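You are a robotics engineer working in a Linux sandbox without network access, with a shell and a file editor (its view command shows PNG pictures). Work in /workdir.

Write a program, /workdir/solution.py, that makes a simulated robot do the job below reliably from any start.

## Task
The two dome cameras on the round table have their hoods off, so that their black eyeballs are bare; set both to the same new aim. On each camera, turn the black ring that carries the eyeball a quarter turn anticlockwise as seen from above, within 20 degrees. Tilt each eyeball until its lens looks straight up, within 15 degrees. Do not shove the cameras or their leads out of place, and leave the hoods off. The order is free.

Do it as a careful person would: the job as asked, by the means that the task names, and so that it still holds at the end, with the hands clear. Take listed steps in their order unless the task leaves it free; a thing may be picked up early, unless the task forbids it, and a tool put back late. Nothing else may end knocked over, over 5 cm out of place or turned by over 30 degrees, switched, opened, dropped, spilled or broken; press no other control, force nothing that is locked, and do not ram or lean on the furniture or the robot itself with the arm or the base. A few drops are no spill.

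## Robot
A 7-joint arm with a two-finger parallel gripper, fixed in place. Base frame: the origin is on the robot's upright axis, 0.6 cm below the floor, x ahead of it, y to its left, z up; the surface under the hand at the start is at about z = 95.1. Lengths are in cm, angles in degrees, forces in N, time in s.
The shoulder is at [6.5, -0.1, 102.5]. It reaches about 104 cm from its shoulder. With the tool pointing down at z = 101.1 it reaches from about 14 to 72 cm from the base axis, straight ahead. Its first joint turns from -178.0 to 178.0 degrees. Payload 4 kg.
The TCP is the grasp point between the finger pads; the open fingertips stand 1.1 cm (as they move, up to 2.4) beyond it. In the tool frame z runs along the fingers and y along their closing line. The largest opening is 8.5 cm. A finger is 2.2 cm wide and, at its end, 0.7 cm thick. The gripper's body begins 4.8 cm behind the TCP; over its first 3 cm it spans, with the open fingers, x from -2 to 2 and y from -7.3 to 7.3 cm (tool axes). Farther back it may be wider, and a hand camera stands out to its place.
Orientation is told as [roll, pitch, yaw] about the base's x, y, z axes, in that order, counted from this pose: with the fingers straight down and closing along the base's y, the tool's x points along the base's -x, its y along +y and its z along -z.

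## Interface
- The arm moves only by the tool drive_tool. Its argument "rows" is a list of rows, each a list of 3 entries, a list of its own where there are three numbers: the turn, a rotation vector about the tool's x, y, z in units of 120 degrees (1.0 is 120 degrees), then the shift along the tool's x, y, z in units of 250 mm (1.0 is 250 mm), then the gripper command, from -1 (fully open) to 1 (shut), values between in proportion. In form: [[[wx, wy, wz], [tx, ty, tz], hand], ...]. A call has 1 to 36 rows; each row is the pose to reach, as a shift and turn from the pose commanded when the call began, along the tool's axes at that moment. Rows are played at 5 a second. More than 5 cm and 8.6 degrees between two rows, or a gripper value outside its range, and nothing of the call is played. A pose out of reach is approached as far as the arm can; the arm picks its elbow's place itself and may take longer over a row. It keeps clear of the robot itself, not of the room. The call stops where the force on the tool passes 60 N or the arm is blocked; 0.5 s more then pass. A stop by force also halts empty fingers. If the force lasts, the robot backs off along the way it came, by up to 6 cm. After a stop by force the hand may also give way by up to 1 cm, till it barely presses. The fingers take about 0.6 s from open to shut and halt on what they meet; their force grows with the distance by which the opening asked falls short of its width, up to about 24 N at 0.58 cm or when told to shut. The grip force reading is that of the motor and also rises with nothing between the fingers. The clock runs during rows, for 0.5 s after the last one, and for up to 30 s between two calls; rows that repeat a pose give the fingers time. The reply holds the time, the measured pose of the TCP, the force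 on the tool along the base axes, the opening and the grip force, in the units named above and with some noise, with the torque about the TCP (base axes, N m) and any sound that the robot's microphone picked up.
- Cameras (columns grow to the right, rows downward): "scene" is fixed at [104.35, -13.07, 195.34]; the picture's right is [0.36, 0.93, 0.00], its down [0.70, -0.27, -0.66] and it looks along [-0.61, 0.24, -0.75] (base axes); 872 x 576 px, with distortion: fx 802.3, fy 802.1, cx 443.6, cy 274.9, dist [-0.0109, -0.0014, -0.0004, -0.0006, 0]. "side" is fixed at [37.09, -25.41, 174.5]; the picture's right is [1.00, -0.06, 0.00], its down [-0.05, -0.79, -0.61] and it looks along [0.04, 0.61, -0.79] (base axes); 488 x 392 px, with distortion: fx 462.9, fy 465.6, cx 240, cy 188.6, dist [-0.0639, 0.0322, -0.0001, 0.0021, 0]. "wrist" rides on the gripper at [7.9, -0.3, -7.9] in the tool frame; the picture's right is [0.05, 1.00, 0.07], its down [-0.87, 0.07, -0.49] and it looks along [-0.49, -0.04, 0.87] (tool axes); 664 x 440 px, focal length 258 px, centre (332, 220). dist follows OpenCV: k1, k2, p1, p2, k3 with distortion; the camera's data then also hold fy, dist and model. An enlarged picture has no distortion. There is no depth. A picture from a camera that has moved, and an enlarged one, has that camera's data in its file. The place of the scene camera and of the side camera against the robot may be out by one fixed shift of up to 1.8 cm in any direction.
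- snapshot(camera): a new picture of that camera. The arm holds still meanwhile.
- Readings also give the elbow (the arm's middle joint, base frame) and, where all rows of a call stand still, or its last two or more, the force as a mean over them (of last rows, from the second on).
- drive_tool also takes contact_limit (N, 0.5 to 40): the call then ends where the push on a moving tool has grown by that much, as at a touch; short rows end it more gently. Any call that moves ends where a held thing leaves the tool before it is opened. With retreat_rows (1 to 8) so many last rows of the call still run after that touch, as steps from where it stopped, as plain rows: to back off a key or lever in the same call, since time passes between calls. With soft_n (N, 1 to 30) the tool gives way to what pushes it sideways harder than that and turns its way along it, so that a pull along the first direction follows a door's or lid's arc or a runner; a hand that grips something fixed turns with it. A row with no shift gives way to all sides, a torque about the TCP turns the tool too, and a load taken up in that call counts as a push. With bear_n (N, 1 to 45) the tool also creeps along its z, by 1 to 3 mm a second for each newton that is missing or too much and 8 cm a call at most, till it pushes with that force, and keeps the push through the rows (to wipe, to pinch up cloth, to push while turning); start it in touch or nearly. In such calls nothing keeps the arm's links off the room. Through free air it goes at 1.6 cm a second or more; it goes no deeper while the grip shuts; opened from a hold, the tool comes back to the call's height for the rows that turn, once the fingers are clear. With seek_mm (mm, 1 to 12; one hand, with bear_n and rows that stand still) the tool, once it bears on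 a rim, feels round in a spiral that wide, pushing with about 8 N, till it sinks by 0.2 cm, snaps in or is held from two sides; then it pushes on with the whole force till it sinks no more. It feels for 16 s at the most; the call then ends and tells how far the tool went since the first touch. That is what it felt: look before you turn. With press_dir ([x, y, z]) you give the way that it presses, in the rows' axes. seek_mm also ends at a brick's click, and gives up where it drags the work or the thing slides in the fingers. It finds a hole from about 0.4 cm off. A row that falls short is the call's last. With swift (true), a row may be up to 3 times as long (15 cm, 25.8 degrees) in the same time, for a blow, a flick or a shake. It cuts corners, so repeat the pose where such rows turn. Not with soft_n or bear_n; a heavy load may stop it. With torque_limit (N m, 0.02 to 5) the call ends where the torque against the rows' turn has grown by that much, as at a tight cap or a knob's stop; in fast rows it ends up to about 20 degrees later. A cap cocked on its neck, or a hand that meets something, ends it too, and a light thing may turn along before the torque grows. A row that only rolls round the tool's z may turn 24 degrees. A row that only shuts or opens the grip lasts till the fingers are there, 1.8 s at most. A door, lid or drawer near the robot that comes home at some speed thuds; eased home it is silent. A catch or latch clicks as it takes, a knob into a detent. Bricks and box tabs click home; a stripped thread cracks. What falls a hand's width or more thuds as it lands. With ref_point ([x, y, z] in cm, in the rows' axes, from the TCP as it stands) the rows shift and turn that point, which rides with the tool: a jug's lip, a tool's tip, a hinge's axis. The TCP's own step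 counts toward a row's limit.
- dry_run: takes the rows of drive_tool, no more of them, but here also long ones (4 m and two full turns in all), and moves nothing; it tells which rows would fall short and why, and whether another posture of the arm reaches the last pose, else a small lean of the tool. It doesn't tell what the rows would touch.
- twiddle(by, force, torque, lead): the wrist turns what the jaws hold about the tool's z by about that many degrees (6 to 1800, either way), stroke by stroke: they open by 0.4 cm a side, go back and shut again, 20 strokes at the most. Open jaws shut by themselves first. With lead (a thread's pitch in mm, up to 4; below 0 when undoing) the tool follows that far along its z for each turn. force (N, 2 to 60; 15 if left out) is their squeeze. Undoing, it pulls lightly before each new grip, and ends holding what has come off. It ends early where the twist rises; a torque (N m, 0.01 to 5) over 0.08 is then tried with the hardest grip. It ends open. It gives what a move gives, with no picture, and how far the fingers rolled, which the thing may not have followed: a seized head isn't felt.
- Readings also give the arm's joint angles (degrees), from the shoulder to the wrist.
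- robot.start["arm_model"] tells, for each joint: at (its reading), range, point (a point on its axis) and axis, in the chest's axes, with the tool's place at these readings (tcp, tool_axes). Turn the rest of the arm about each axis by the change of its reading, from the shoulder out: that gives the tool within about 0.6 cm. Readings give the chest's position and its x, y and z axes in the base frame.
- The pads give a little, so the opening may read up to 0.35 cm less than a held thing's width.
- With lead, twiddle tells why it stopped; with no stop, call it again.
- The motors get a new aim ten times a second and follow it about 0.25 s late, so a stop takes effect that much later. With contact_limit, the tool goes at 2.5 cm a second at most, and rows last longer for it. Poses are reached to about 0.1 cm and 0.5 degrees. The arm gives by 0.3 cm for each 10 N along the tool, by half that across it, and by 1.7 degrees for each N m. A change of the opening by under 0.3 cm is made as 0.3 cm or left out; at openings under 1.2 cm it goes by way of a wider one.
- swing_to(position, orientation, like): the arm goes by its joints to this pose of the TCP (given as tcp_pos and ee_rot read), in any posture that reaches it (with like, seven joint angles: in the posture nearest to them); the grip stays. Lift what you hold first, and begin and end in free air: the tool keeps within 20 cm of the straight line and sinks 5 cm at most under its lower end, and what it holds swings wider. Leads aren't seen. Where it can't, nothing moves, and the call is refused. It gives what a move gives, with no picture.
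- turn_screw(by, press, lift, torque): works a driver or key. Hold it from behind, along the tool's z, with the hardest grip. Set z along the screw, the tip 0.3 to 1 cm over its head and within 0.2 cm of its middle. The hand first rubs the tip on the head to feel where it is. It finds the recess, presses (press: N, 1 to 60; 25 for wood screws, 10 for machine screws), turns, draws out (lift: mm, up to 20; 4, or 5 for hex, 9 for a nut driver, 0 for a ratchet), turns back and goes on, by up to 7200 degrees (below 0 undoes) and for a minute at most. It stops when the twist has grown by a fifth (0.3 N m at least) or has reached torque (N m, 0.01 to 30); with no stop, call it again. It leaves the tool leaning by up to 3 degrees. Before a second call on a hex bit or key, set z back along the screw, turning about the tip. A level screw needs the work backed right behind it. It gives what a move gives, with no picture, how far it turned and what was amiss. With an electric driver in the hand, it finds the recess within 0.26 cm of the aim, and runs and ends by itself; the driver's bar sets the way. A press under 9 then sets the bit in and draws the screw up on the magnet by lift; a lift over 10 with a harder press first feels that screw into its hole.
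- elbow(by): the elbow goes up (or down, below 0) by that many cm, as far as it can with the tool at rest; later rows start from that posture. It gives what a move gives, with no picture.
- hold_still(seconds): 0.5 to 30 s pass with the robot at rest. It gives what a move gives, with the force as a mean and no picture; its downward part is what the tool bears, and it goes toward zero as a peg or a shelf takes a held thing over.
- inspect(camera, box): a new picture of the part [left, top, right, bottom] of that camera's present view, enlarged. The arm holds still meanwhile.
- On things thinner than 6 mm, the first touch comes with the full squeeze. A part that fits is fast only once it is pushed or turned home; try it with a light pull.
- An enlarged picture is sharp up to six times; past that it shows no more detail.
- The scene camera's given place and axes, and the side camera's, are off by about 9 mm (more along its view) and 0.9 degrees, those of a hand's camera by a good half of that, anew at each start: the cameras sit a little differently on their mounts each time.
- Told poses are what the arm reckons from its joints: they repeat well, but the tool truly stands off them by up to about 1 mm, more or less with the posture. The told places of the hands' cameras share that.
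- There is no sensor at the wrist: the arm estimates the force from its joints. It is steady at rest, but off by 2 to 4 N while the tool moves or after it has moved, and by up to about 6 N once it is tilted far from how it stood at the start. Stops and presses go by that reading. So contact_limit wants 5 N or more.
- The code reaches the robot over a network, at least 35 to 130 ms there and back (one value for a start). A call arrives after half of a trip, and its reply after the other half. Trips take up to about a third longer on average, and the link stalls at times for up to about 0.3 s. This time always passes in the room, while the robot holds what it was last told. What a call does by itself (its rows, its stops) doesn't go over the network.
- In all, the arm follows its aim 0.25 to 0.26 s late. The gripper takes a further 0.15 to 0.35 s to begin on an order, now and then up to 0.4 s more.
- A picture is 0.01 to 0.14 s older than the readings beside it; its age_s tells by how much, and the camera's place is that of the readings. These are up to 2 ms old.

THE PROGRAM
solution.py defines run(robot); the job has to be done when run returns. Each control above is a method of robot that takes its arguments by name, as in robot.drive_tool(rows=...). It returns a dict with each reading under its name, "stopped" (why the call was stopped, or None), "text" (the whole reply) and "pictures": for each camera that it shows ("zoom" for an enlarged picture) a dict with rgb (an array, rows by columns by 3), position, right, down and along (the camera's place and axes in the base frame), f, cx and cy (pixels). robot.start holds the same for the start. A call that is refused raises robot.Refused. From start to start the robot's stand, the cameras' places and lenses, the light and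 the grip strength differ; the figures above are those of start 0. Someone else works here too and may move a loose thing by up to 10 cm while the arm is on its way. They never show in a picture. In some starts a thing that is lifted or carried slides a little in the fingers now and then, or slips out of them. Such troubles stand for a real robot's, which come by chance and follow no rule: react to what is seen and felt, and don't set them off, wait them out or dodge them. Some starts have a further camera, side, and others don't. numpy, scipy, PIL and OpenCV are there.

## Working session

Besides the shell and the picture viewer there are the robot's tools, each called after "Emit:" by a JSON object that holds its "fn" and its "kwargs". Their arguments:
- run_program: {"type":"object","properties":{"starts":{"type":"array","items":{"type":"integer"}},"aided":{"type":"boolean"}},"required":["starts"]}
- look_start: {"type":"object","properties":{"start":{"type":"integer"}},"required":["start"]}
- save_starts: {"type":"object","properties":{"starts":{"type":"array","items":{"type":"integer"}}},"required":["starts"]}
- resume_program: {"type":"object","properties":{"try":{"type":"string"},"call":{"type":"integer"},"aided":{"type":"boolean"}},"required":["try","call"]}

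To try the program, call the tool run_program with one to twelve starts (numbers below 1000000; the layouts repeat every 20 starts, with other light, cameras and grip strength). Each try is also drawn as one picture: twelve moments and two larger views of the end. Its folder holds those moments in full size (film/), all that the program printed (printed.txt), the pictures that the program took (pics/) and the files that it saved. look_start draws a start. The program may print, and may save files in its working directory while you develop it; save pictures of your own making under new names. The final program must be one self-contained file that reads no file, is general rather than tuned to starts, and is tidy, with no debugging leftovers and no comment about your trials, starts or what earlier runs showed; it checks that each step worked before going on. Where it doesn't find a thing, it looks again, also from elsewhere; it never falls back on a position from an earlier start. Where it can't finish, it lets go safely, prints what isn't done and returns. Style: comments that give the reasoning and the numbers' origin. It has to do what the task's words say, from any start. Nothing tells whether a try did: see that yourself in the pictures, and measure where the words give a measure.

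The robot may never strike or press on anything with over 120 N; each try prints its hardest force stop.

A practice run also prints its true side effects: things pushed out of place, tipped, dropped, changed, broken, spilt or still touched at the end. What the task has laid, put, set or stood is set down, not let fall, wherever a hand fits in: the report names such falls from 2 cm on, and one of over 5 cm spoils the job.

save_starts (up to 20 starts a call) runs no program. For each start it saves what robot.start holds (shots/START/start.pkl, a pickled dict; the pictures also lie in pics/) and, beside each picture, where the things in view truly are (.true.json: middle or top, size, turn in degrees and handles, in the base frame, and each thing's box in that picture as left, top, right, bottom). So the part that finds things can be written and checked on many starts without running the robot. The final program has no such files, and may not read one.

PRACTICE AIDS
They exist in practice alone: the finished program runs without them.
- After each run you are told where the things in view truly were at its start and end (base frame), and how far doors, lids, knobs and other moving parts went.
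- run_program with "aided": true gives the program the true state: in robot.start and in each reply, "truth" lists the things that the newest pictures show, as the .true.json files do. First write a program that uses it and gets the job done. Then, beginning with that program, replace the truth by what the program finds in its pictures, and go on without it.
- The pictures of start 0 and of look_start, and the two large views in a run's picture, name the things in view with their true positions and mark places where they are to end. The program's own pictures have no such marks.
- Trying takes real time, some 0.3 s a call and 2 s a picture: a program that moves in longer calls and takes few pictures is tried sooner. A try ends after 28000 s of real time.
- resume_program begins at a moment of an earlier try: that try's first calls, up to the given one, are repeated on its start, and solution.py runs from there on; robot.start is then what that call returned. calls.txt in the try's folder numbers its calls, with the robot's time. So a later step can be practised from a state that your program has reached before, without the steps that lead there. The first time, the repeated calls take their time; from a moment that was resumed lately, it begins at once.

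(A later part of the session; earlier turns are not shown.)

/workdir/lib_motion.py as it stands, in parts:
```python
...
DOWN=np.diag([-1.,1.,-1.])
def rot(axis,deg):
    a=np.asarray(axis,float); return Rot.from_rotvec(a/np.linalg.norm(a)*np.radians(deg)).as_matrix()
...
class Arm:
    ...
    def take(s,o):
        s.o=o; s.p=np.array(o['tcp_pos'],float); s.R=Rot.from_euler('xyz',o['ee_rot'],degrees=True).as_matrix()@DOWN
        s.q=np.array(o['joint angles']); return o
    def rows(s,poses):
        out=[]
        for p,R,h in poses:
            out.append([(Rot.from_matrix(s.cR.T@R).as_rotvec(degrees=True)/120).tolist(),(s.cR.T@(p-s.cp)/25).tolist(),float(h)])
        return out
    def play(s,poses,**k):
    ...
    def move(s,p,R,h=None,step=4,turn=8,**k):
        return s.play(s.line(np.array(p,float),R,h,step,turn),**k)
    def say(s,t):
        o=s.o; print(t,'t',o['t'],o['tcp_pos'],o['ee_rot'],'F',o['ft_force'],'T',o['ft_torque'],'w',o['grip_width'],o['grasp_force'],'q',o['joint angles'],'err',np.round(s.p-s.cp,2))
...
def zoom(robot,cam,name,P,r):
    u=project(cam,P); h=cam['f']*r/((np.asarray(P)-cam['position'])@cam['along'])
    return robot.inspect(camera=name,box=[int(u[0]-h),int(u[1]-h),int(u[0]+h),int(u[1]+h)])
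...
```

Emit:
{"fn": "run_program", "kwargs": {"starts": [0], "aided": true}}

```text
start 0: the program ran to its end; ended at 78 s after 51 calls; force stops 0; side effects: none; picture: runs/003_start0/film.png
truly, at the start (base frame, cm): second dome camera eyeball middle [41.2, 18.8, 100.1], turned to 40.0 degrees (shut 0.0, open 75.0); second dome camera pan ring middle [41.2, 18.8, 97.0], turned to 0.0 degrees (shut -175.0, open 175.0); first dome camera eyeball middle [60.4, 10.4, 100.1], turned to 40.0 degrees (shut 0.0, open 75.0); first dome camera pan ring middle [60.4, 10.4, 97.0], turned to 0.0 degrees (shut -175.0, open 175.0); quick start guide middle [28.7, 38.8, 95.2], its own corners [[32.2, 43.9, 95.2], [24.6, 43.5, 95.2], [25.1, 33.7, 95.2], [32.7, 34.1, 95.2]], 100% lying open; second dome camera lens barrel middle [41.4, 20.5, 102.1], turned to -124.4 degrees (shut -175.0, open 175.0); second camera lead middle [31.3, 17.3, 95.5]; star key middle [39.4, 38.8, 95.3], turned -65.0 degrees; second dome camera middle [41.2, 18.8, 95.9], turned 175.0 degrees; second camera lead splitter middle [35.2, 8.5, 95.7], turned 69.0 degrees; second dome camera hood middle [45.7, 52.0, 99.0], turned -140.0 degrees; drill template middle [49.9, 34.7, 95.2], its own corners [[55.6, 41.7, 95.2], [42.5, 39.8, 95.2], [44.2, 27.8, 95.2], [57.3, 29.6, 95.2]], 100% lying open; second camera power tail middle [40.9, 6.6, 95.6]; second camera network tail middle [43.1, 8.6, 95.8]; second camera network socket middle [48.0, 13.7, 96.2], turned 173.0 degrees
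truly, at the end (base frame, cm): second dome camera eyeball middle [41.3, 18.9, 100.1], turned to 2.5 degrees (shut 0.0, open 75.0); second dome camera pan ring middle [41.3, 18.9, 97.0], turned to 79.8 degrees (shut -175.0, open 175.0); first dome camera eyeball middle [60.5, 10.4, 100.1], turned to 2.1 degrees (shut 0.0, open 75.0); first dome camera pan ring middle [60.5, 10.4, 97.0], turned to 88.3 degrees (shut -175.0, open 175.0); first dome camera lens barrel middle [60.4, 10.4, 102.8], turned to 10.2 degrees (shut -175.0, open 175.0); first dome camera reset button middle [64.6, 10.5, 96.6], slid to -0.0 (shut 0.0, open 0.1); first dome camera middle [60.5, 10.4, 95.9], turned 176.0 degrees; second camera network socket middle [48.0, 13.7, 96.2], turned 173.0 degrees; second camera power socket middle [46.8, 7.1, 95.6], turned 106.0 degrees; first camera lead middle [74.5, 13.3, 95.5]; first camera power socket middle [69.7, 24.2, 95.6], turned -91.0 degrees; second camera network tail middle [43.1, 8.6, 95.8]; second dome camera lens barrel middle [41.2, 18.9, 102.8], turned to -124.5 degrees (shut -175.0, open 175.0); first camera network socket middle [67.1, 26.8, 96.2], turned -93.0 degrees; second camera power tail middle [40.9, 6.6, 95.6]; second dome camera middle [41.3, 18.9, 95.9], turned -175.0 degrees
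truly, parts that move: second dome camera eyeball turns from 0 (shut) to 75 (open) degrees: 40 at the start, 2.5 to 40.1 on the way, 2.5 at the end; second dome camera pan ring turns from -175 (shut) to 175 (open) degrees: 0 at the start, 0 to 79.8 on the way, 79.8 at the end; first dome camera eyeball turns from 0 (shut) to 75 (open) degrees: 40 at the start, 2.1 to 40.1 on the way, 2.1 at the end; first dome camera pan ring turns from -175 (shut) to 175 (open) degrees: 0 at the start, 0 to 88.3 on the way, 88.3 at the end; second dome camera lens barrel turns from -175 (shut) to 175 (open) degrees: -124.4 at the start, -124.5 to -124.4 on the way, -124.5 at the end; first dome camera lens barrel turns from -175 (shut) to 175 (open) degrees: 9 at the start, 9 to 10.2 on the way, 10.2 at the end; first dome camera reset button slides from 0 (shut) to 1 (open) mm: -0 at the start, -0 to -0 on the way, -0 at the end; second dome camera reset button slides from 0 (shut) to 1 (open) mm: -0 at the start, -0 to -0 on the way, -0 at the end
 100.83] [0.1, -0.1, 174.7] F [-1.3, 0.4, -0.2] T [-0.08, -0.18, 0.09] w 8.53 0.1 q [13.5, 35.4, 5.6, 63.8, -3.2, 81.0, -13.8] err [ 0.01 -0.01 -0.07]
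grip t 48.5 [60.38, 10.43, 100.94] [0.0, 0.0, 174.7] F [-1.4, -0.7, 1.2] T [0.13, -0.28, 0.04] w 5.83 23.7 q [13.6, 35.3, 5.5, 63.8, -3.2, 81.1, -13.8] err [-0.02  0.03  0.04]
   STATE ([60.4, 10.3, 100.1], 40.0, [-1.0, 0.09, 0.0]) -0.0 (175.0, 0)
turn t 51.2 [60.37, 10.39, 100.94] [0.2, -0.2, -140.1] F [-2.7, 0.4, 3.7] T [0.21, -0.22, -0.02] w 5.83 23.5 q [9.2, 35.5, -3.1, 63.5, 2.1, 81.1, 27.8] err [-0.03 -0.01  0.04]
   STATE ([60.4, 10.3, 100.1], 40.1, [-0.77, -0.64, 0.0]) 43.8 (176.0, 0)
turn t 53.7 [60.37, 10.31, 100.94] [-0.1, -0.2, -95.2] F [-3.0, -1.1, 4.4] T [-0.01, -0.38, -0.13] w 5.83 23.6 q [3.9, 36.2, -13.6, 63.2, 8.2, 81.5, 68.7] err [-0.03 -0.09  0.04]
   STATE ([60.5, 10.4, 100.1], 39.9, [-0.09, -1.0, 0.0]) 88.1 (177.0, 0)
open t 55.9 [60.39, 10.42, 100.89] [-0.1, -0.2, -95.0] F [-1.8, -0.1, 0.9] T [0.05, -0.3, 0.02] w 8.53 0.0 q [4.0, 36.3, -13.5, 63.1, 8.2, 81.5, 68.7] err [-0.01  0.02 -0.01]
   STATE ([60.5, 10.4, 100.1], 39.9, [-0.09, -1.0, 0.0]) 88.2 (177.0, 0)
over t 62.6 [57.12, 10.68, 107.38] [25.2, 0.1, -95.0] F [-0.2, 0.7, 1.3] T [0.05, 0.1, -0.09] w 8.53 0.0 q [8.1, 13.4, -11.4, 91.7, 15.6, 52.7, 59.2] err [-0.01 -0.02  0.03]
down t 64.6 [60.01, 10.41, 101.16] [25.0, -0.1, -95.2] F [-0.3, -0.1, 1.4] T [0.07, -0.06, -0.12] w 7.51 0.1 q [8.4, 19.9, -10.0, 94.7, 18.6, 43.7, 56.7] err [ 0.02 -0.04 -0.03]
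grip t 67.6 [60.0, 10.41, 101.18] [25.1, -0.1, -95.2] F [-1.1, 0.1, 0.9] T [0.06, -0.22, -0.09] w 5.57 23.1 q [8.4, 19.9, -10.0, 94.7, 18.6, 43.7, 56.7] err [ 0.01 -0.04 -0.01]
   STATE ([60.5, 10.3, 100.1], 39.9, [-0.09, -1.0, 0.0]) 88.2 (177.0, 0)
tilt t 69.9 [60.34, 10.39, 101.33] [6.4, 0.0, -95.2] F [-3.9, 0.2, 1.1] T [0.22, -0.47, -0.1] w 5.57 23.4 q [4.3, 31.3, -13.1, 71.4, 9.4, 72.2, 67.2] err [-0.04 -0.02  0.04]
   STATE ([60.5, 10.4, 100.1], 21.5, [-0.09, -1.0, 0.0]) 88.2 (177.0, 0)
tilt t 71.8 [60.69, 10.33, 101.28] [-12.9, -0.1, -95.2] F [-4.2, 0.8, 1.6] T [-0.06, -0.43, 0.01] w 5.57 24.1 q [4.6, 48.1, -13.1, 41.4, 5.7, 103.5, 71.0] err [-0.08 -0.05  0.01]
   STATE ([60.4, 10.3, 100.1], 2.3, [-0.09, -1.0, 0.0]) 88.3 (177.0, 0)
open t 73.5 [60.76, 10.39, 101.24] [-12.8, -0.1, -95.2] F [-2.5, 2.1, 0.8] T [-0.31, -0.48, -0.03] w 7.57 0.0 q [4.6, 48.1, -13.2, 41.5, 5.7, 103.4, 71.0] err [-0.01  0.01 -0.03]
   STATE ([60.5, 10.4, 100.1], 2.1, [-0.09, -1.0, 0.0]) 88.3 (176.0, 0)
```

```bash
cd /workdir; head -22 runs/003_start0/printed.txt
```

```text
swing t 6.5 [39.99, 15.01, 119.96] [0.0, 0.3, -159.9] F [-0.9, 1.8, 0.0] T [-0.17, -0.07, 0.0] w 8.53 0.0 q [24.3, 8.6, 0.9, 68.8, -0.1, 102.3, -3.4] err [-0.01  0.01 -0.04]
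over t 7.9 [41.2, 18.84, 107.03] [0.0, -0.1, 174.7] F [-0.2, 1.1, -0.7] T [-0.11, -0.05, 0.03] w 8.53 0.0 q [29.0, 12.4, 1.4, 87.9, -0.4, 79.8, -32.9] err [ 0.    0.04 -0.07]
down t 10.1 [41.18, 18.82, 100.9] [-0.1, 0.0, 174.8] F [-1.0, 0.2, -1.0] T [0.09, -0.29, 0.01] w 8.53 0.1 q [28.7, 14.5, 1.0, 96.6, -0.3, 68.8, -32.7] err [-0.02  0.02  0.  ]
grip t 13.5 [41.15, 18.81, 100.93] [-0.1, 0.1, 174.9] F [-0.6, 2.1, 0.3] T [-0.19, -0.17, 0.09] w 5.89 23.4 q [28.7, 14.4, 1.0, 96.8, -0.4, 68.7, -32.7] err [-0.05  0.01  0.03]
   STATE ([41.2, 18.7, 100.1], 40.0, [-1.0, 0.09, 0.0]) 0.0 (175.0, 0)
turn t 16.2 [41.18, 18.8, 100.93] [0.0, -0.1, -140.2] F [-1.5, 0.3, -0.9] T [-0.01, -0.32, -0.09] w 5.89 23.0 q [22.8, 14.8, -6.5, 96.4, 1.7, 69.0, 10.1] err [-0.02  0.    0.03]
   STATE ([41.3, 18.7, 100.1], 40.1, [-0.77, -0.64, 0.0]) 40.0 (180.0, 0)
turn t 18.9 [41.17, 18.78, 100.93] [0.1, -0.1, -95.2] F [0.3, 0.5, 1.2] T [0.01, -0.05, -0.05] w 5.89 23.5 q [16.9, 15.3, -14.2, 96.2, 4.1, 69.0, 52.6] err [-0.03 -0.02  0.03]
   STATE ([41.3, 18.8, 100.1], 40.1, [-0.09, -1.0, 0.0]) 79.3 (-175.0, 0)
open t 21.0 [41.17, 18.78, 100.93] [0.0, -0.1, -95.2] F [0.4, 0.7, 1.0] T [0.0, -0.05, -0.06] w 8.53 0.0 q [17.0, 15.3, -14.2, 96.2, 4.1, 69.0, 52.6] err [-0.03 -0.02  0.03]
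   STATE ([41.3, 18.8, 100.1], 40.1, [-0.09, -1.0, 0.0]) 79.3 (-175.0, 0)
over t 27.0 [37.95, 19.09, 107.33] [25.1, -0.1, -95.1] F [0.2, -0.9, 1.5] T [0.18, -0.02, -0.08] w 8.53 0.0 q [29.8, -2.9, -16.1, 109.6, 21.8, 58.8, 30.0] err [ 0.02 -0.01 -0.02]
down t 29.0 [40.76, 18.8, 101.16] [25.2, -0.2, -95.0] F [-0.7, -0.4, 3.2] T [0.14, -0.02, -0.02] w 7.51 0.0 q [28.4, 3.3, -14.9, 115.9, 27.1, 46.8, 25.6] err [-0.03 -0.05 -0.03]
grip t 32.0 [40.8, 18.82, 101.23] [24.8, 0.0, -95.0] F [-0.5, 0.2, 1.9] T [0.03, -0.15, -0.05] w 5.57 21.8 q [28.1, 3.4, -14.7, 115.6, 26.3, 47.0, 26.6] err [ 0.01 -0.03  0.04]
   STATE ([41.3, 18.8, 100.1], 40.1, [-0.09, -1.0, 0.0]) 79.3 (-175.0, 0)
tilt t 34.0 [41.18, 18.79, 101.34] [5.9, 0.2, -95.1] F [-3.8, 1.7, 3.6] T [0.02, -0.51, -0.13] w 5.57 21.8 q [19.8, 11.6, -12.9, 100.4, 6.7, 63.6, 49.7] err [ 0.   -0.02  0.05]
   STATE ([41.3, 18.9, 100.1], 21.3, [-0.1, -1.0, 0.0]) 79.6 (-175.0, 0)
tilt t 36.0 [41.57, 18.73, 101.31] [-12.9, 0.2, -95.2] F [-2.6, -0.5, 0.4] T [0.11, -0.18, -0.04] w 5.57 21.8 q [14.2, 23.4, -12.7, 85.2, -1.9, 82.8, 58.8] err [ 0.   -0.05  0.04]
   STATE ([41.3, 18.9, 100.1], 2.5, [-0.1, -1.0, 0.0]) 79.8 (-175.0, 0)
open t 37.7 [41.58, 18.71, 101.31] [-12.9, 0.2, -95.2] F [-1.6, -0.8, -0.8] T [0.12, -0.18, -0.03] w 7.48 0.0 q [14.2, 23.4, -12.7, 85.2, -1.9, 82.7, 58.8] err [ 0.01 -0.07  0.04]
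   STATE ([41.3, 18.9, 100.1], 2.5, [-0.1, -1.0, 0.0]) 79.8 (-175.0, 0)
over t 43.2 [60.46, 10.35, 107.11] [0.0, -0.2, 175.0] F [-0.1, 1.0, 1.0] T [-0.04, -0.16, -0.04] w 8.53 0.0 q [13.2, 34.9, 5.8, 53.2, -3.3, 92.3, -13.6] err [ 0.06 -0.05  0.01]
```

View /workdir/runs/003_start0/film.png

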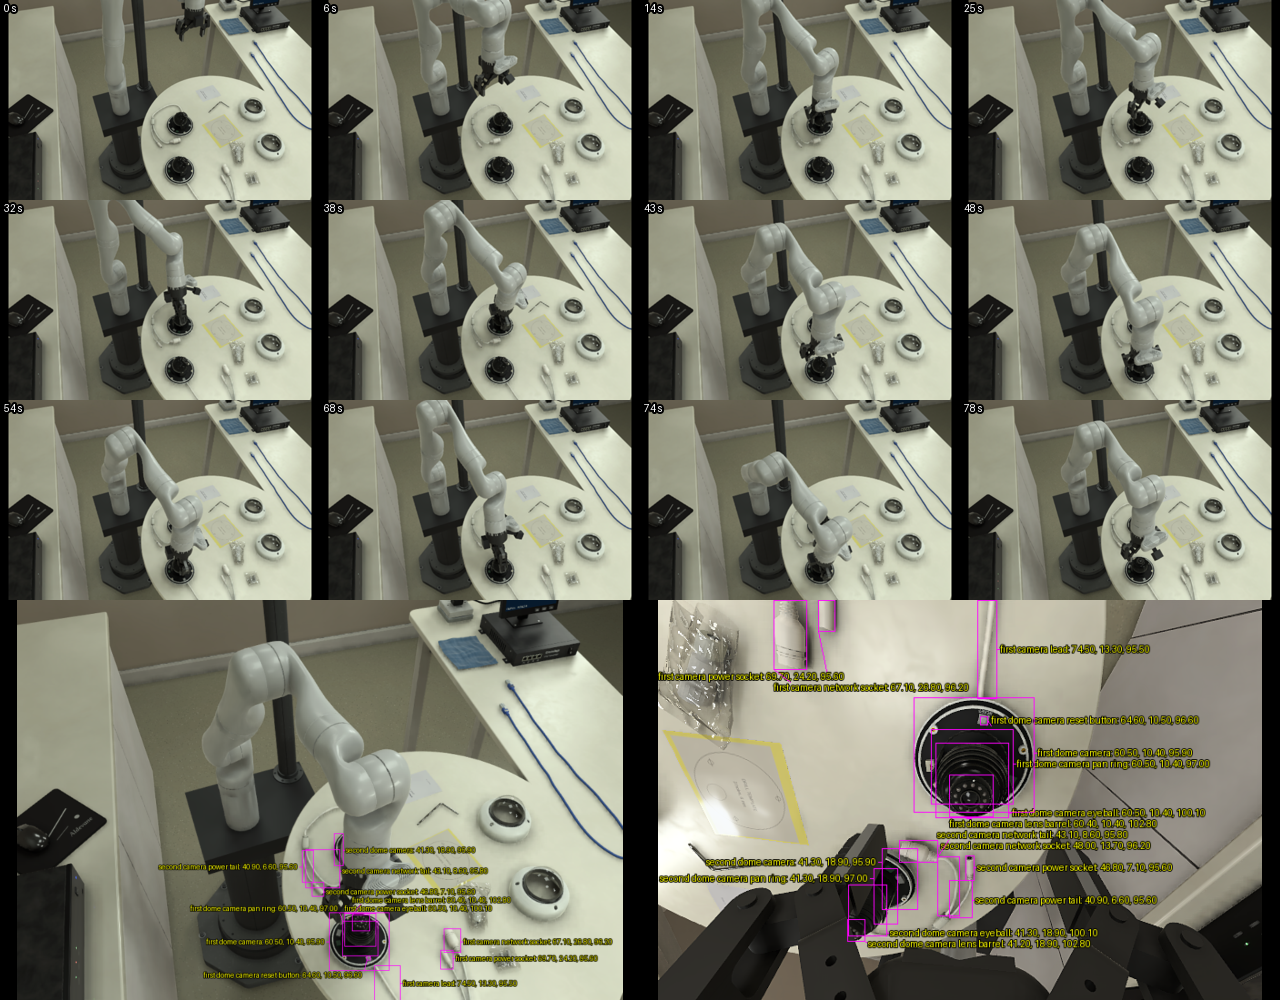

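Emit:
{"fn": "save_starts", "kwargs": {"starts": [20,21,22,23,24,25,26,27,28,29,30,31,32,33,34,35,36,37,38,39]}}

```text
shots/20: start.pkl, pics/000_scene.true.json, pics/000_wrist.true.json, pics/000_side.true.json
shots/21: start.pkl, pics/000_scene.true.json, pics/000_wrist.true.json, pics/000_side.true.json
shots/22: start.pkl, pics/000_scene.true.json, pics/000_wrist.true.json, pics/000_side.true.json
shots/23: start.pkl, pics/000_scene.true.json, pics/000_wrist.true.json, pics/000_side.true.json
shots/24: start.pkl, pics/000_scene.true.json, pics/000_wrist.true.json, pics/000_side.true.json
shots/25: start.pkl, pics/000_scene.true.json, pics/000_wrist.true.json, pics/000_side.true.json
shots/26: start.pkl, pics/000_scene.true.json, pics/000_wrist.true.json, pics/000_side.true.json
shots/27: start.pkl, pics/000_scene.true.json, pics/000_wrist.true.json, pics/000_side.true.json
shots/28: start.pkl, pics/000_scene.true.json, pics/000_wrist.true.json, pics/000_side.true.json
shots/29: start.pkl, pics/000_scene.true.json, pics/000_wrist.true.json, pics/000_side.true.json
shots/30: start.pkl, pics/000_scene.true.json, pics/000_wrist.true.json, pics/000_side.true.json
shots/31: start.pkl, pics/000_scene.true.json, pics/000_wrist.true.json, pics/000_side.true.json
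shots/32: start.pkl, pics/000_scene.true.json, pics/000_wrist.true.json, pics/000_side.true.json
shots/33: start.pkl, pics/000_scene.true.json, pics/000_wrist.true.json, pics/000_side.true.json
shots/34: start.pkl, pics/000_scene.true.json, pics/000_wrist.true.json, pics/000_side.true.json
shots/35: start.pkl, pics/000_scene.true.json, pics/000_wrist.true.json, pics/000_side.true.json
shots/36: start.pkl, pics/000_scene.true.json, pics/000_wrist.true.json, pics/000_side.true.json
shots/37: start.pkl, pics/000_scene.true.json, pics/000_wrist.true.json, pics/000_side.true.json
shots/38: start.pkl, pics/000_scene.true.json, pics/000_wrist.true.json, pics/000_side.true.json
shots/39: start.pkl, pics/000_scene.true.json, pics/000_wrist.true.json, pics/000_side.true.json
```

Emit:
{"fn": "save_starts", "kwargs": {"starts": [46,66,86,106,126,48,68,88,5003,5005,5007,5011,5013,5015,5019,777001,777009,777012,777017,777018]}}

```text
shots/46: start.pkl, pics/000_scene.true.json, pics/000_wrist.true.json, pics/000_side.true.json
shots/66: start.pkl, pics/000_scene.true.json, pics/000_wrist.true.json, pics/000_side.true.json
shots/86: start.pkl, pics/000_scene.true.json, pics/000_wrist.true.json, pics/000_side.true.json
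shots/106: start.pkl, pics/000_scene.true.json, pics/000_wrist.true.json, pics/000_side.true.json
shots/126: start.pkl, pics/000_scene.true.json, pics/000_wrist.true.json, pics/000_side.true.json
shots/48: start.pkl, pics/000_scene.true.json, pics/000_wrist.true.json, pics/000_side.true.json
shots/68: start.pkl, pics/000_scene.true.json, pics/000_wrist.true.json, pics/000_side.true.json
shots/88: start.pkl, pics/000_scene.true.json, pics/000_wrist.true.json, pics/000_side.true.json
shots/5003: start.pkl, pics/000_scene.true.json, pics/000_wrist.true.json, pics/000_side.true.json
shots/5005: start.pkl, pics/000_scene.true.json, pics/000_wrist.true.json, pics/000_side.true.json
shots/5007: start.pkl, pics/000_scene.true.json, pics/000_wrist.true.json, pics/000_side.true.json
shots/5011: start.pkl, pics/000_scene.true.json, pics/000_wrist.true.json, pics/000_side.true.json
shots/5013: start.pkl, pics/000_scene.true.json, pics/000_wrist.true.json, pics/000_side.true.json
shots/5015: start.pkl, pics/000_scene.true.json, pics/000_wrist.true.json, pics/000_side.true.json
shots/5019: start.pkl, pics/000_scene.true.json, pics/000_wrist.true.json, pics/000_side.true.json
shots/777001: start.pkl, pics/000_scene.true.json, pics/000_wrist.true.json, pics/000_side.true.json
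shots/777009: start.pkl, pics/000_scene.true.json, pics/000_wrist.true.json, pics/000_side.true.json
shots/777012: start.pkl, pics/000_scene.true.json, pics/000_wrist.true.json, pics/000_side.true.json
shots/777017: start.pkl, pics/000_scene.true.json, pics/000_wrist.true.json, pics/000_side.true.json
shots/777018: start.pkl, pics/000_scene.true.json, pics/000_wrist.true.json, pics/000_side.true.json
```

```bash
cd /workdir; cat > summ.py <<'E'
import pickle,json,glob,sys,numpy as np,os
for s in sorted(map(int,os.listdir('shots')))[20:]:
    d=pickle.load(open(f'shots/{s}/start.pkl','rb'))
    th={}
    for f in glob.glob(f'shots/{s}/pics/*.true.json'):
        for t in json.load(open(f))['things']: th[t['name']]=t
    print(s,d['tcp_pos'],len(d['pictures']),d['pictures']['wrist']['f'],end=' | ')
    for c in ('first','second'):
        e=th.get(c+' dome camera eyeball'); b=th.get(c+' dome camera'); r=th.get(c+' dome camera pan ring')
        if e: print(e['pivot'],e['now'],'az %.0f'%np.degrees(np.arctan2(-e['axis'][0],e['axis'][1])), r and r['now'], b and b['size'][0],end=' | ')
        else: print('none',end=' | ')
    print()
E
python3 summ.py
```

```text
20 [40.07, 15.33, 122.16] 3 258.1 | [60.4, 10.4, 100.1] 40.0 az 85 0.0 11.2 | [41.2, 18.8, 100.1] 40.0 az 85 0.0 11.2 | 
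21 [36.1, 10.62, 122.04] 3 269.2 | [59.8, 8.7, 99.9] 40.0 az 84 0.0 11.2 | [40.8, 17.4, 99.9] 40.0 az 84 -0.0 11.2 | 
22 [18.23, 32.89, 122.48] 3 260.0 | [58.6, 9.3, 100.4] 40.0 az 88 0.0 None | [39.0, 16.6, 100.4] 40.0 az 88 -0.0 11.2 | 
23 [33.71, -16.65, 121.95] 3 252.3 | [56.3, 6.3, 99.9] 40.0 az 86 0.0 11.2 | [37.0, 14.3, 99.9] 40.0 az 86 0.0 11.2 | 
24 [40.83, 19.78, 120.61] 3 285.4 | [54.3, 13.3, 98.5] 40.0 az 89 0.0 11.2 | [34.6, 20.3, 98.5] 40.0 az 89 0.0 11.2 | 
25 [41.57, 20.98, 120.59] 3 289.9 | [50.5, 20.1, 98.5] 40.0 az 97 0.0 11.2 | [30.1, 24.3, 98.5] 40.0 az 97 0.0 11.2 | 
26 [14.7, 34.64, 120.91] 3 282.4 | [45.9, 28.2, 98.9] 40.0 az -92 0.0 11.2 | [65.4, 20.7, 98.9] 40.0 az -92 0.0 None | 
27 [41.82, 19.12, 121.37] 3 265.4 | [52.9, 12.0, 99.3] 40.0 az 88 0.0 11.2 | [33.3, 19.5, 99.3] 40.0 az 88 -0.0 11.2 | 
28 [35.59, 12.23, 122.25] 3 285.9 | [51.2, -22.2, 100.2] 40.0 az 51 0.0 None | [40.0, -4.6, 100.2] 40.0 az 51 0.0 11.2 | 
29 [34.66, 14.65, 125.56] 3 271.5 | [54.3, 15.8, 98.6] 40.0 az 91 0.0 11.2 | [34.5, 22.4, 98.6] 40.0 az 91 0.0 11.2 | 
30 [37.47, -3.37, 125.35] 3 304.2 | [58.3, 1.3, 99.8] 40.0 az 84 0.0 11.2 | [39.3, 10.1, 99.8] 40.0 az 84 0.0 11.2 | 
31 [34.4, 15.28, 127.24] 3 282.5 | [59.3, 10.4, 99.9] 40.0 az 90 0.0 None | [39.6, 17.2, 99.9] 40.0 az 90 -0.0 11.2 | 
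32 [36.25, -10.16, 121.22] 3 266.6 | [55.7, 9.4, 99.2] 40.0 az 87 0.0 11.2 | [36.2, 17.0, 99.2] 40.0 az 87 0.0 11.2 | 
33 [36.57, 8.75, 121.7] 3 259.4 | [52.7, 17.6, 99.6] 40.0 az 91 0.0 11.2 | [32.8, 23.9, 99.6] 40.0 az 91 0.0 11.2 | 
34 [42.03, 18.66, 120.78] 3 264.1 | [57.1, 14.2, 98.7] 40.0 az 91 0.0 11.2 | [37.1, 20.5, 98.7] 40.0 az 91 0.0 11.2 | 
35 [37.67, -0.4, 120.8] 3 245.4 | [51.6, 18.2, 98.8] 40.0 az 96 0.0 11.2 | [31.3, 23.0, 98.8] 40.0 az 96 0.0 11.2 | 
36 [35.62, 12.07, 121.91] 3 295.8 | [56.0, 11.3, 99.8] 40.0 az 89 0.0 11.2 | [36.3, 18.3, 99.8] 40.0 az 89 0.0 11.2 | 
37 [37.67, 0.28, 120.56] 3 283.8 | [60.1, 0.7, 98.5] 40.0 az 83 0.0 11.2 | [41.3, 9.7, 98.5] 40.0 az 83 0.0 11.2 | 
38 [36.59, 8.65, 122.27] 3 297.4 | [52.0, 19.6, 100.2] 40.0 az 96 0.0 11.2 | [31.6, 24.2, 100.2] 40.0 az 96 0.0 11.2 | 
39 [37.45, -3.91, 121.76] 3 271.5 | [54.0, 20.7, 99.7] 40.0 az 96 0.0 11.2 | [33.6, 25.3, 99.7] 40.0 az 96 0.0 11.2 | 
46 [18.87, 32.56, 123.05] 3 275.4 | [45.9, 28.2, 98.9] 40.0 az -92 0.0 11.2 | [65.4, 20.7, 98.9] 40.0 az -92 0.0 None | 
48 [30.39, -22.22, 122.3] 3 272.2 | [51.2, -22.2, 100.2] 40.0 az 51 0.0 11.2 | [40.0, -4.6, 100.2] 40.0 az 51 0.0 11.2 | 
66 [37.62, -2.14, 121.08] 3 304.7 | [45.9, 28.2, 98.9] 40.0 az -92 0.0 None | [65.4, 20.7, 98.9] 40.0 az -92 0.0 None | 
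68 [35.83, -11.62, 125.9] 3 256.7 | [51.2, -22.2, 100.2] 40.0 az 51 0.0 11.2 | [40.0, -4.6, 100.2] 40.0 az 51 0.0 11.2 | 
86 [26.35, 26.84, 124.37] 3 280.4 | [45.9, 28.2, 98.9] 40.0 az -92 0.0 11.2 | [65.4, 20.7, 98.9] 40.0 az -92 0.0 None | 
88 [31.68, -20.25, 122.26] 3 305.5 | [51.2, -22.2, 100.2] 40.0 az 51 0.0 11.2 | [40.0, -4.6, 100.2] 40.0 az 51 0.0 11.2 | 
106 [37.34, 5.19, 121.01] 3 267.0 | [45.9, 28.2, 98.9] 40.0 az -92 0.0 None | [65.4, 20.7, 98.9] 40.0 az -92 0.0 None | 
126 [36.31, -9.81, 121.02] 3 293.5 | [45.9, 28.2, 98.9] 40.0 az -92 0.0 None | [65.4, 20.7, 98.9] 40.0 az -92 0.0 None | 
5003 [19.88, 31.94, 125.47] 3 276.5 | [56.3, 6.2, 99.9] 40.0 az 86 0.0 None | [37.0, 14.3, 99.9] 40.0 az 86 0.0 11.2 | 
5005 [35.29, 29.48, 120.54] 3 300.0 | [50.5, 20.1, 98.5] 40.0 az 97 0.0 11.2 | [30.1, 24.3, 98.5] 40.0 az 97 0.0 11.2 | 
5007 [34.21, 15.59, 126.06] 3 310.5 | [52.9, 12.0, 99.3] 40.0 az 88 0.0 11.2 | [33.3, 19.5, 99.3] 40.0 az 88 -0.0 11.2 | 
5011 [31.16, 33.77, 121.94] 3 309.9 | [59.3, 10.4, 99.9] 40.0 az 90 0.0 None | [39.6, 17.2, 99.9] 40.0 az 90 -0.0 11.2 | 
5013 [30.68, 21.82, 124.84] 3 245.6 | [52.7, 17.6, 99.6] 40.0 az 91 0.0 None | [32.8, 23.9, 99.6] 40.0 az 91 0.0 11.2 | 
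5015 [33.25, 17.67, 120.89] 3 267.2 | [51.6, 18.2, 98.8] 40.0 az 96 0.0 11.2 | [31.2, 23.0, 98.8] 40.0 az 96 0.0 11.2 | 
5019 [36.75, -8.15, 121.77] 3 270.5 | [54.0, 20.7, 99.7] 40.0 az 96 0.0 11.2 | [33.6, 25.3, 99.7] 40.0 az 96 0.0 11.2 | 
777001 [35.24, 13.04, 126.73] 3 278.6 | [59.8, 8.7, 99.9] 40.0 az 84 0.0 11.2 | [40.8, 17.4, 99.9] 40.0 az 84 -0.0 11.2 | 
777009 [20.3, 31.68, 120.59] 3 285.0 | [54.3, 15.8, 98.6] 40.0 az 91 0.0 None | [34.5, 22.4, 98.6] 40.0 az 91 -0.0 11.2 | 
777012 [33.6, -16.92, 124.84] 3 293.6 | [55.7, 9.4, 99.2] 40.0 az 87 0.0 None | [36.2, 17.0, 99.2] 40.0 az 87 0.0 None | 
777017 [36.28, -9.86, 124.24] 3 286.0 | [60.1, 0.7, 98.5] 40.0 az 83 0.0 11.2 | [41.3, 9.7, 98.5] 40.0 az 83 0.0 11.2 | 
777018 [33.95, 31.03, 122.3] 3 282.8 | [52.0, 19.6, 100.2] 40.0 az 96 0.0 None | [31.6, 24.2, 100.2] 40.0 az 96 0.0 11.2 | 
```

```bash
cd /workdir; cat lib_motion.py > solution.py; cat >> solution.py <<'E'
def wrap(x): return (x+180)%360-180
def hand(w): return 1-2*w/8.5
def unit(az): return np.array([np.cos(np.radians(az)),np.sin(np.radians(az)),0])
def upright(h): return rot(Z,h-180)@DOWN
def lean(az,d): return rot(unit(az+90),d)
def swing(a,p,R):
    az=np.degrees(np.arctan2(p[1],p[0]-6)); h=np.degrees(np.arctan2(R[1,0],R[0,0]))
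    o=a.take(a.r.swing_to(position=list(map(float,p)),orientation=Rot.from_matrix(R@DOWN).as_euler('xyz',degrees=True).tolist(),like=[az,20,0,70,0,90,wrap(h-az)]))
    a.cp,a.cR=np.array(p,float),R; a.say('swing')
DATA=[]; KNOWN={}
def note(o):
    for t in o.get('truth',[]): KNOWN[t['name']]=t
def view(a,c,P,side,heading,L,up,tag):
    w=a.r.start['pictures']['wrist']; R0=Rot.from_euler('xyz',a.r.start['ee_rot'],degrees=True).as_matrix()@DOWN
    m=R0.T@(w['position']-a.r.start['tcp_pos'])
    R=upright(heading); C=(up+8)*(Z+0.55*unit(side))
    a.move(P+L@(C-R@m),L@R); a.say(tag)
    if 'reach' in a.o['text']: print(a.o['text'])
    cam=dict(w); cam['position']=a.p+a.R@m
    for k in ('right','down','along'): cam[k]=a.R@R0.T@w[k]
    o=zoom(a.r,cam,'wrist',P-Z*2.5,7.5); note(o)
    e,r,b=[KNOWN.get(c+' dome camera'+s) for s in (' eyeball',' pan ring','')]
    DATA.append(dict(tag=tag,c=c,pic=o['pictures']['zoom'],p=a.p,R=a.R,e=e,r=r,b=b))
    print('   STATE',e and (e['pivot'],e['now'],e['axis']),r and r['now'],b and (b['yaw'],b['tilt']))
    return np.array(e['pivot']),np.degrees(np.arctan2(-e['axis'][0],e['axis'][1]))
def run(robot):
    a=Arm(robot); note(robot.start)
    swing(a,[40,15,120],upright(20)); note(robot.snapshot(camera='wrist'))
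    print(robot.dry_run(rows=a.rows([(a.cp+[10,0,-10],a.cR,-1),(a.cp+[50,0,-10],a.cR,-1)])))
    print(robot.dry_run(rows=a.rows([(a.cp+[10,0,-10],a.cR,-1)])))
    for c in ('second','first'):
        e=KNOWN[c+' dome camera eyeball']; P=np.array(e['pivot'])
        out=np.degrees(np.arctan2(P[1],P[0]-6))
        view(a,c,P,out,out,lean(out,-25),14,'c0')
        view(a,c,P,out+90,out+90,lean(out+110,12),9,'c1')
        a.move(P+Z*9-unit(out)*2,lean(out,-10)@upright(out))
        P,az=view(a,c,P,out-90,out-90,lean(out-110,12),9,'c2')
        order=('pan','tilt') if abs(wrap(az+90-out))>60 else ('tilt','pan')
        for job in order:
            a.move(P+Z*7,lean(out,-5)@upright(out))
            if job=='pan':
                h=min((az+90,az-90),key=lambda h:abs(wrap(h+45-out)))
                R=upright(h)
                a.move(P+Z*7,R)
                a.move(P+Z*0.8,R,step=1); a.say('down')
                a.play([(a.cp,a.cR,hand(w)) for w in (6.6,6.0,5,5)]); a.say('grip')
                a.move(a.cp-Z*0.35,R,step=0.1); a.say('press')
                a.move(a.cp,rot(Z,90)@a.cR,turn=5); a.say('turn')
                a.move(a.cp+Z*0.25,a.cR,step=0.1); a.say('unpress')
                a.play([(a.cp,a.cR,hand(w)) for w in (6.5,8.5)]); a.say('open')
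                a.move(P+Z*7,a.cR,step=2); az+=90
            else:
                ax=unit(az+90)
                h=min((az+90,az-90),key=lambda h:abs(wrap(h-out)))
                R=rot(ax,22)@upright(h)
                a.move(P-R[:,2]*7.5,R)
                a.move(P-R[:,2]*1.2,R,hand(7.5),step=1); a.say('down')
                a.play([(a.cp,a.cR,hand(w)) for w in (6.4,5.8,4.6,4.6)]); a.say('grip')
                a.play([(P-(rot(ax,-t)@R)[:,2]*1.2,rot(ax,-t)@R,a.hand) for t in np.linspace(0,39,14)[1:]]); a.say('tilt')
                a.play([(a.cp,a.cR,hand(w)) for w in (6.2,7.5)]); a.say('open')
                a.move(P-a.cR[:,2]*7.5,a.cR,step=2)
            a.move(P+Z*7,lean(out,-5)@upright(out),-1)
            P,az=view(a,c,P,az,out+np.clip(wrap(az-out),-120,120),lean(out,-5),8,job)
        a.move(P+Z*9,lean(out,-10)@upright(out),-1)
    pickle.dump(DATA,open('data.pkl','wb'))
E
cp solution.py collect.py
```

```text
(no output)
```

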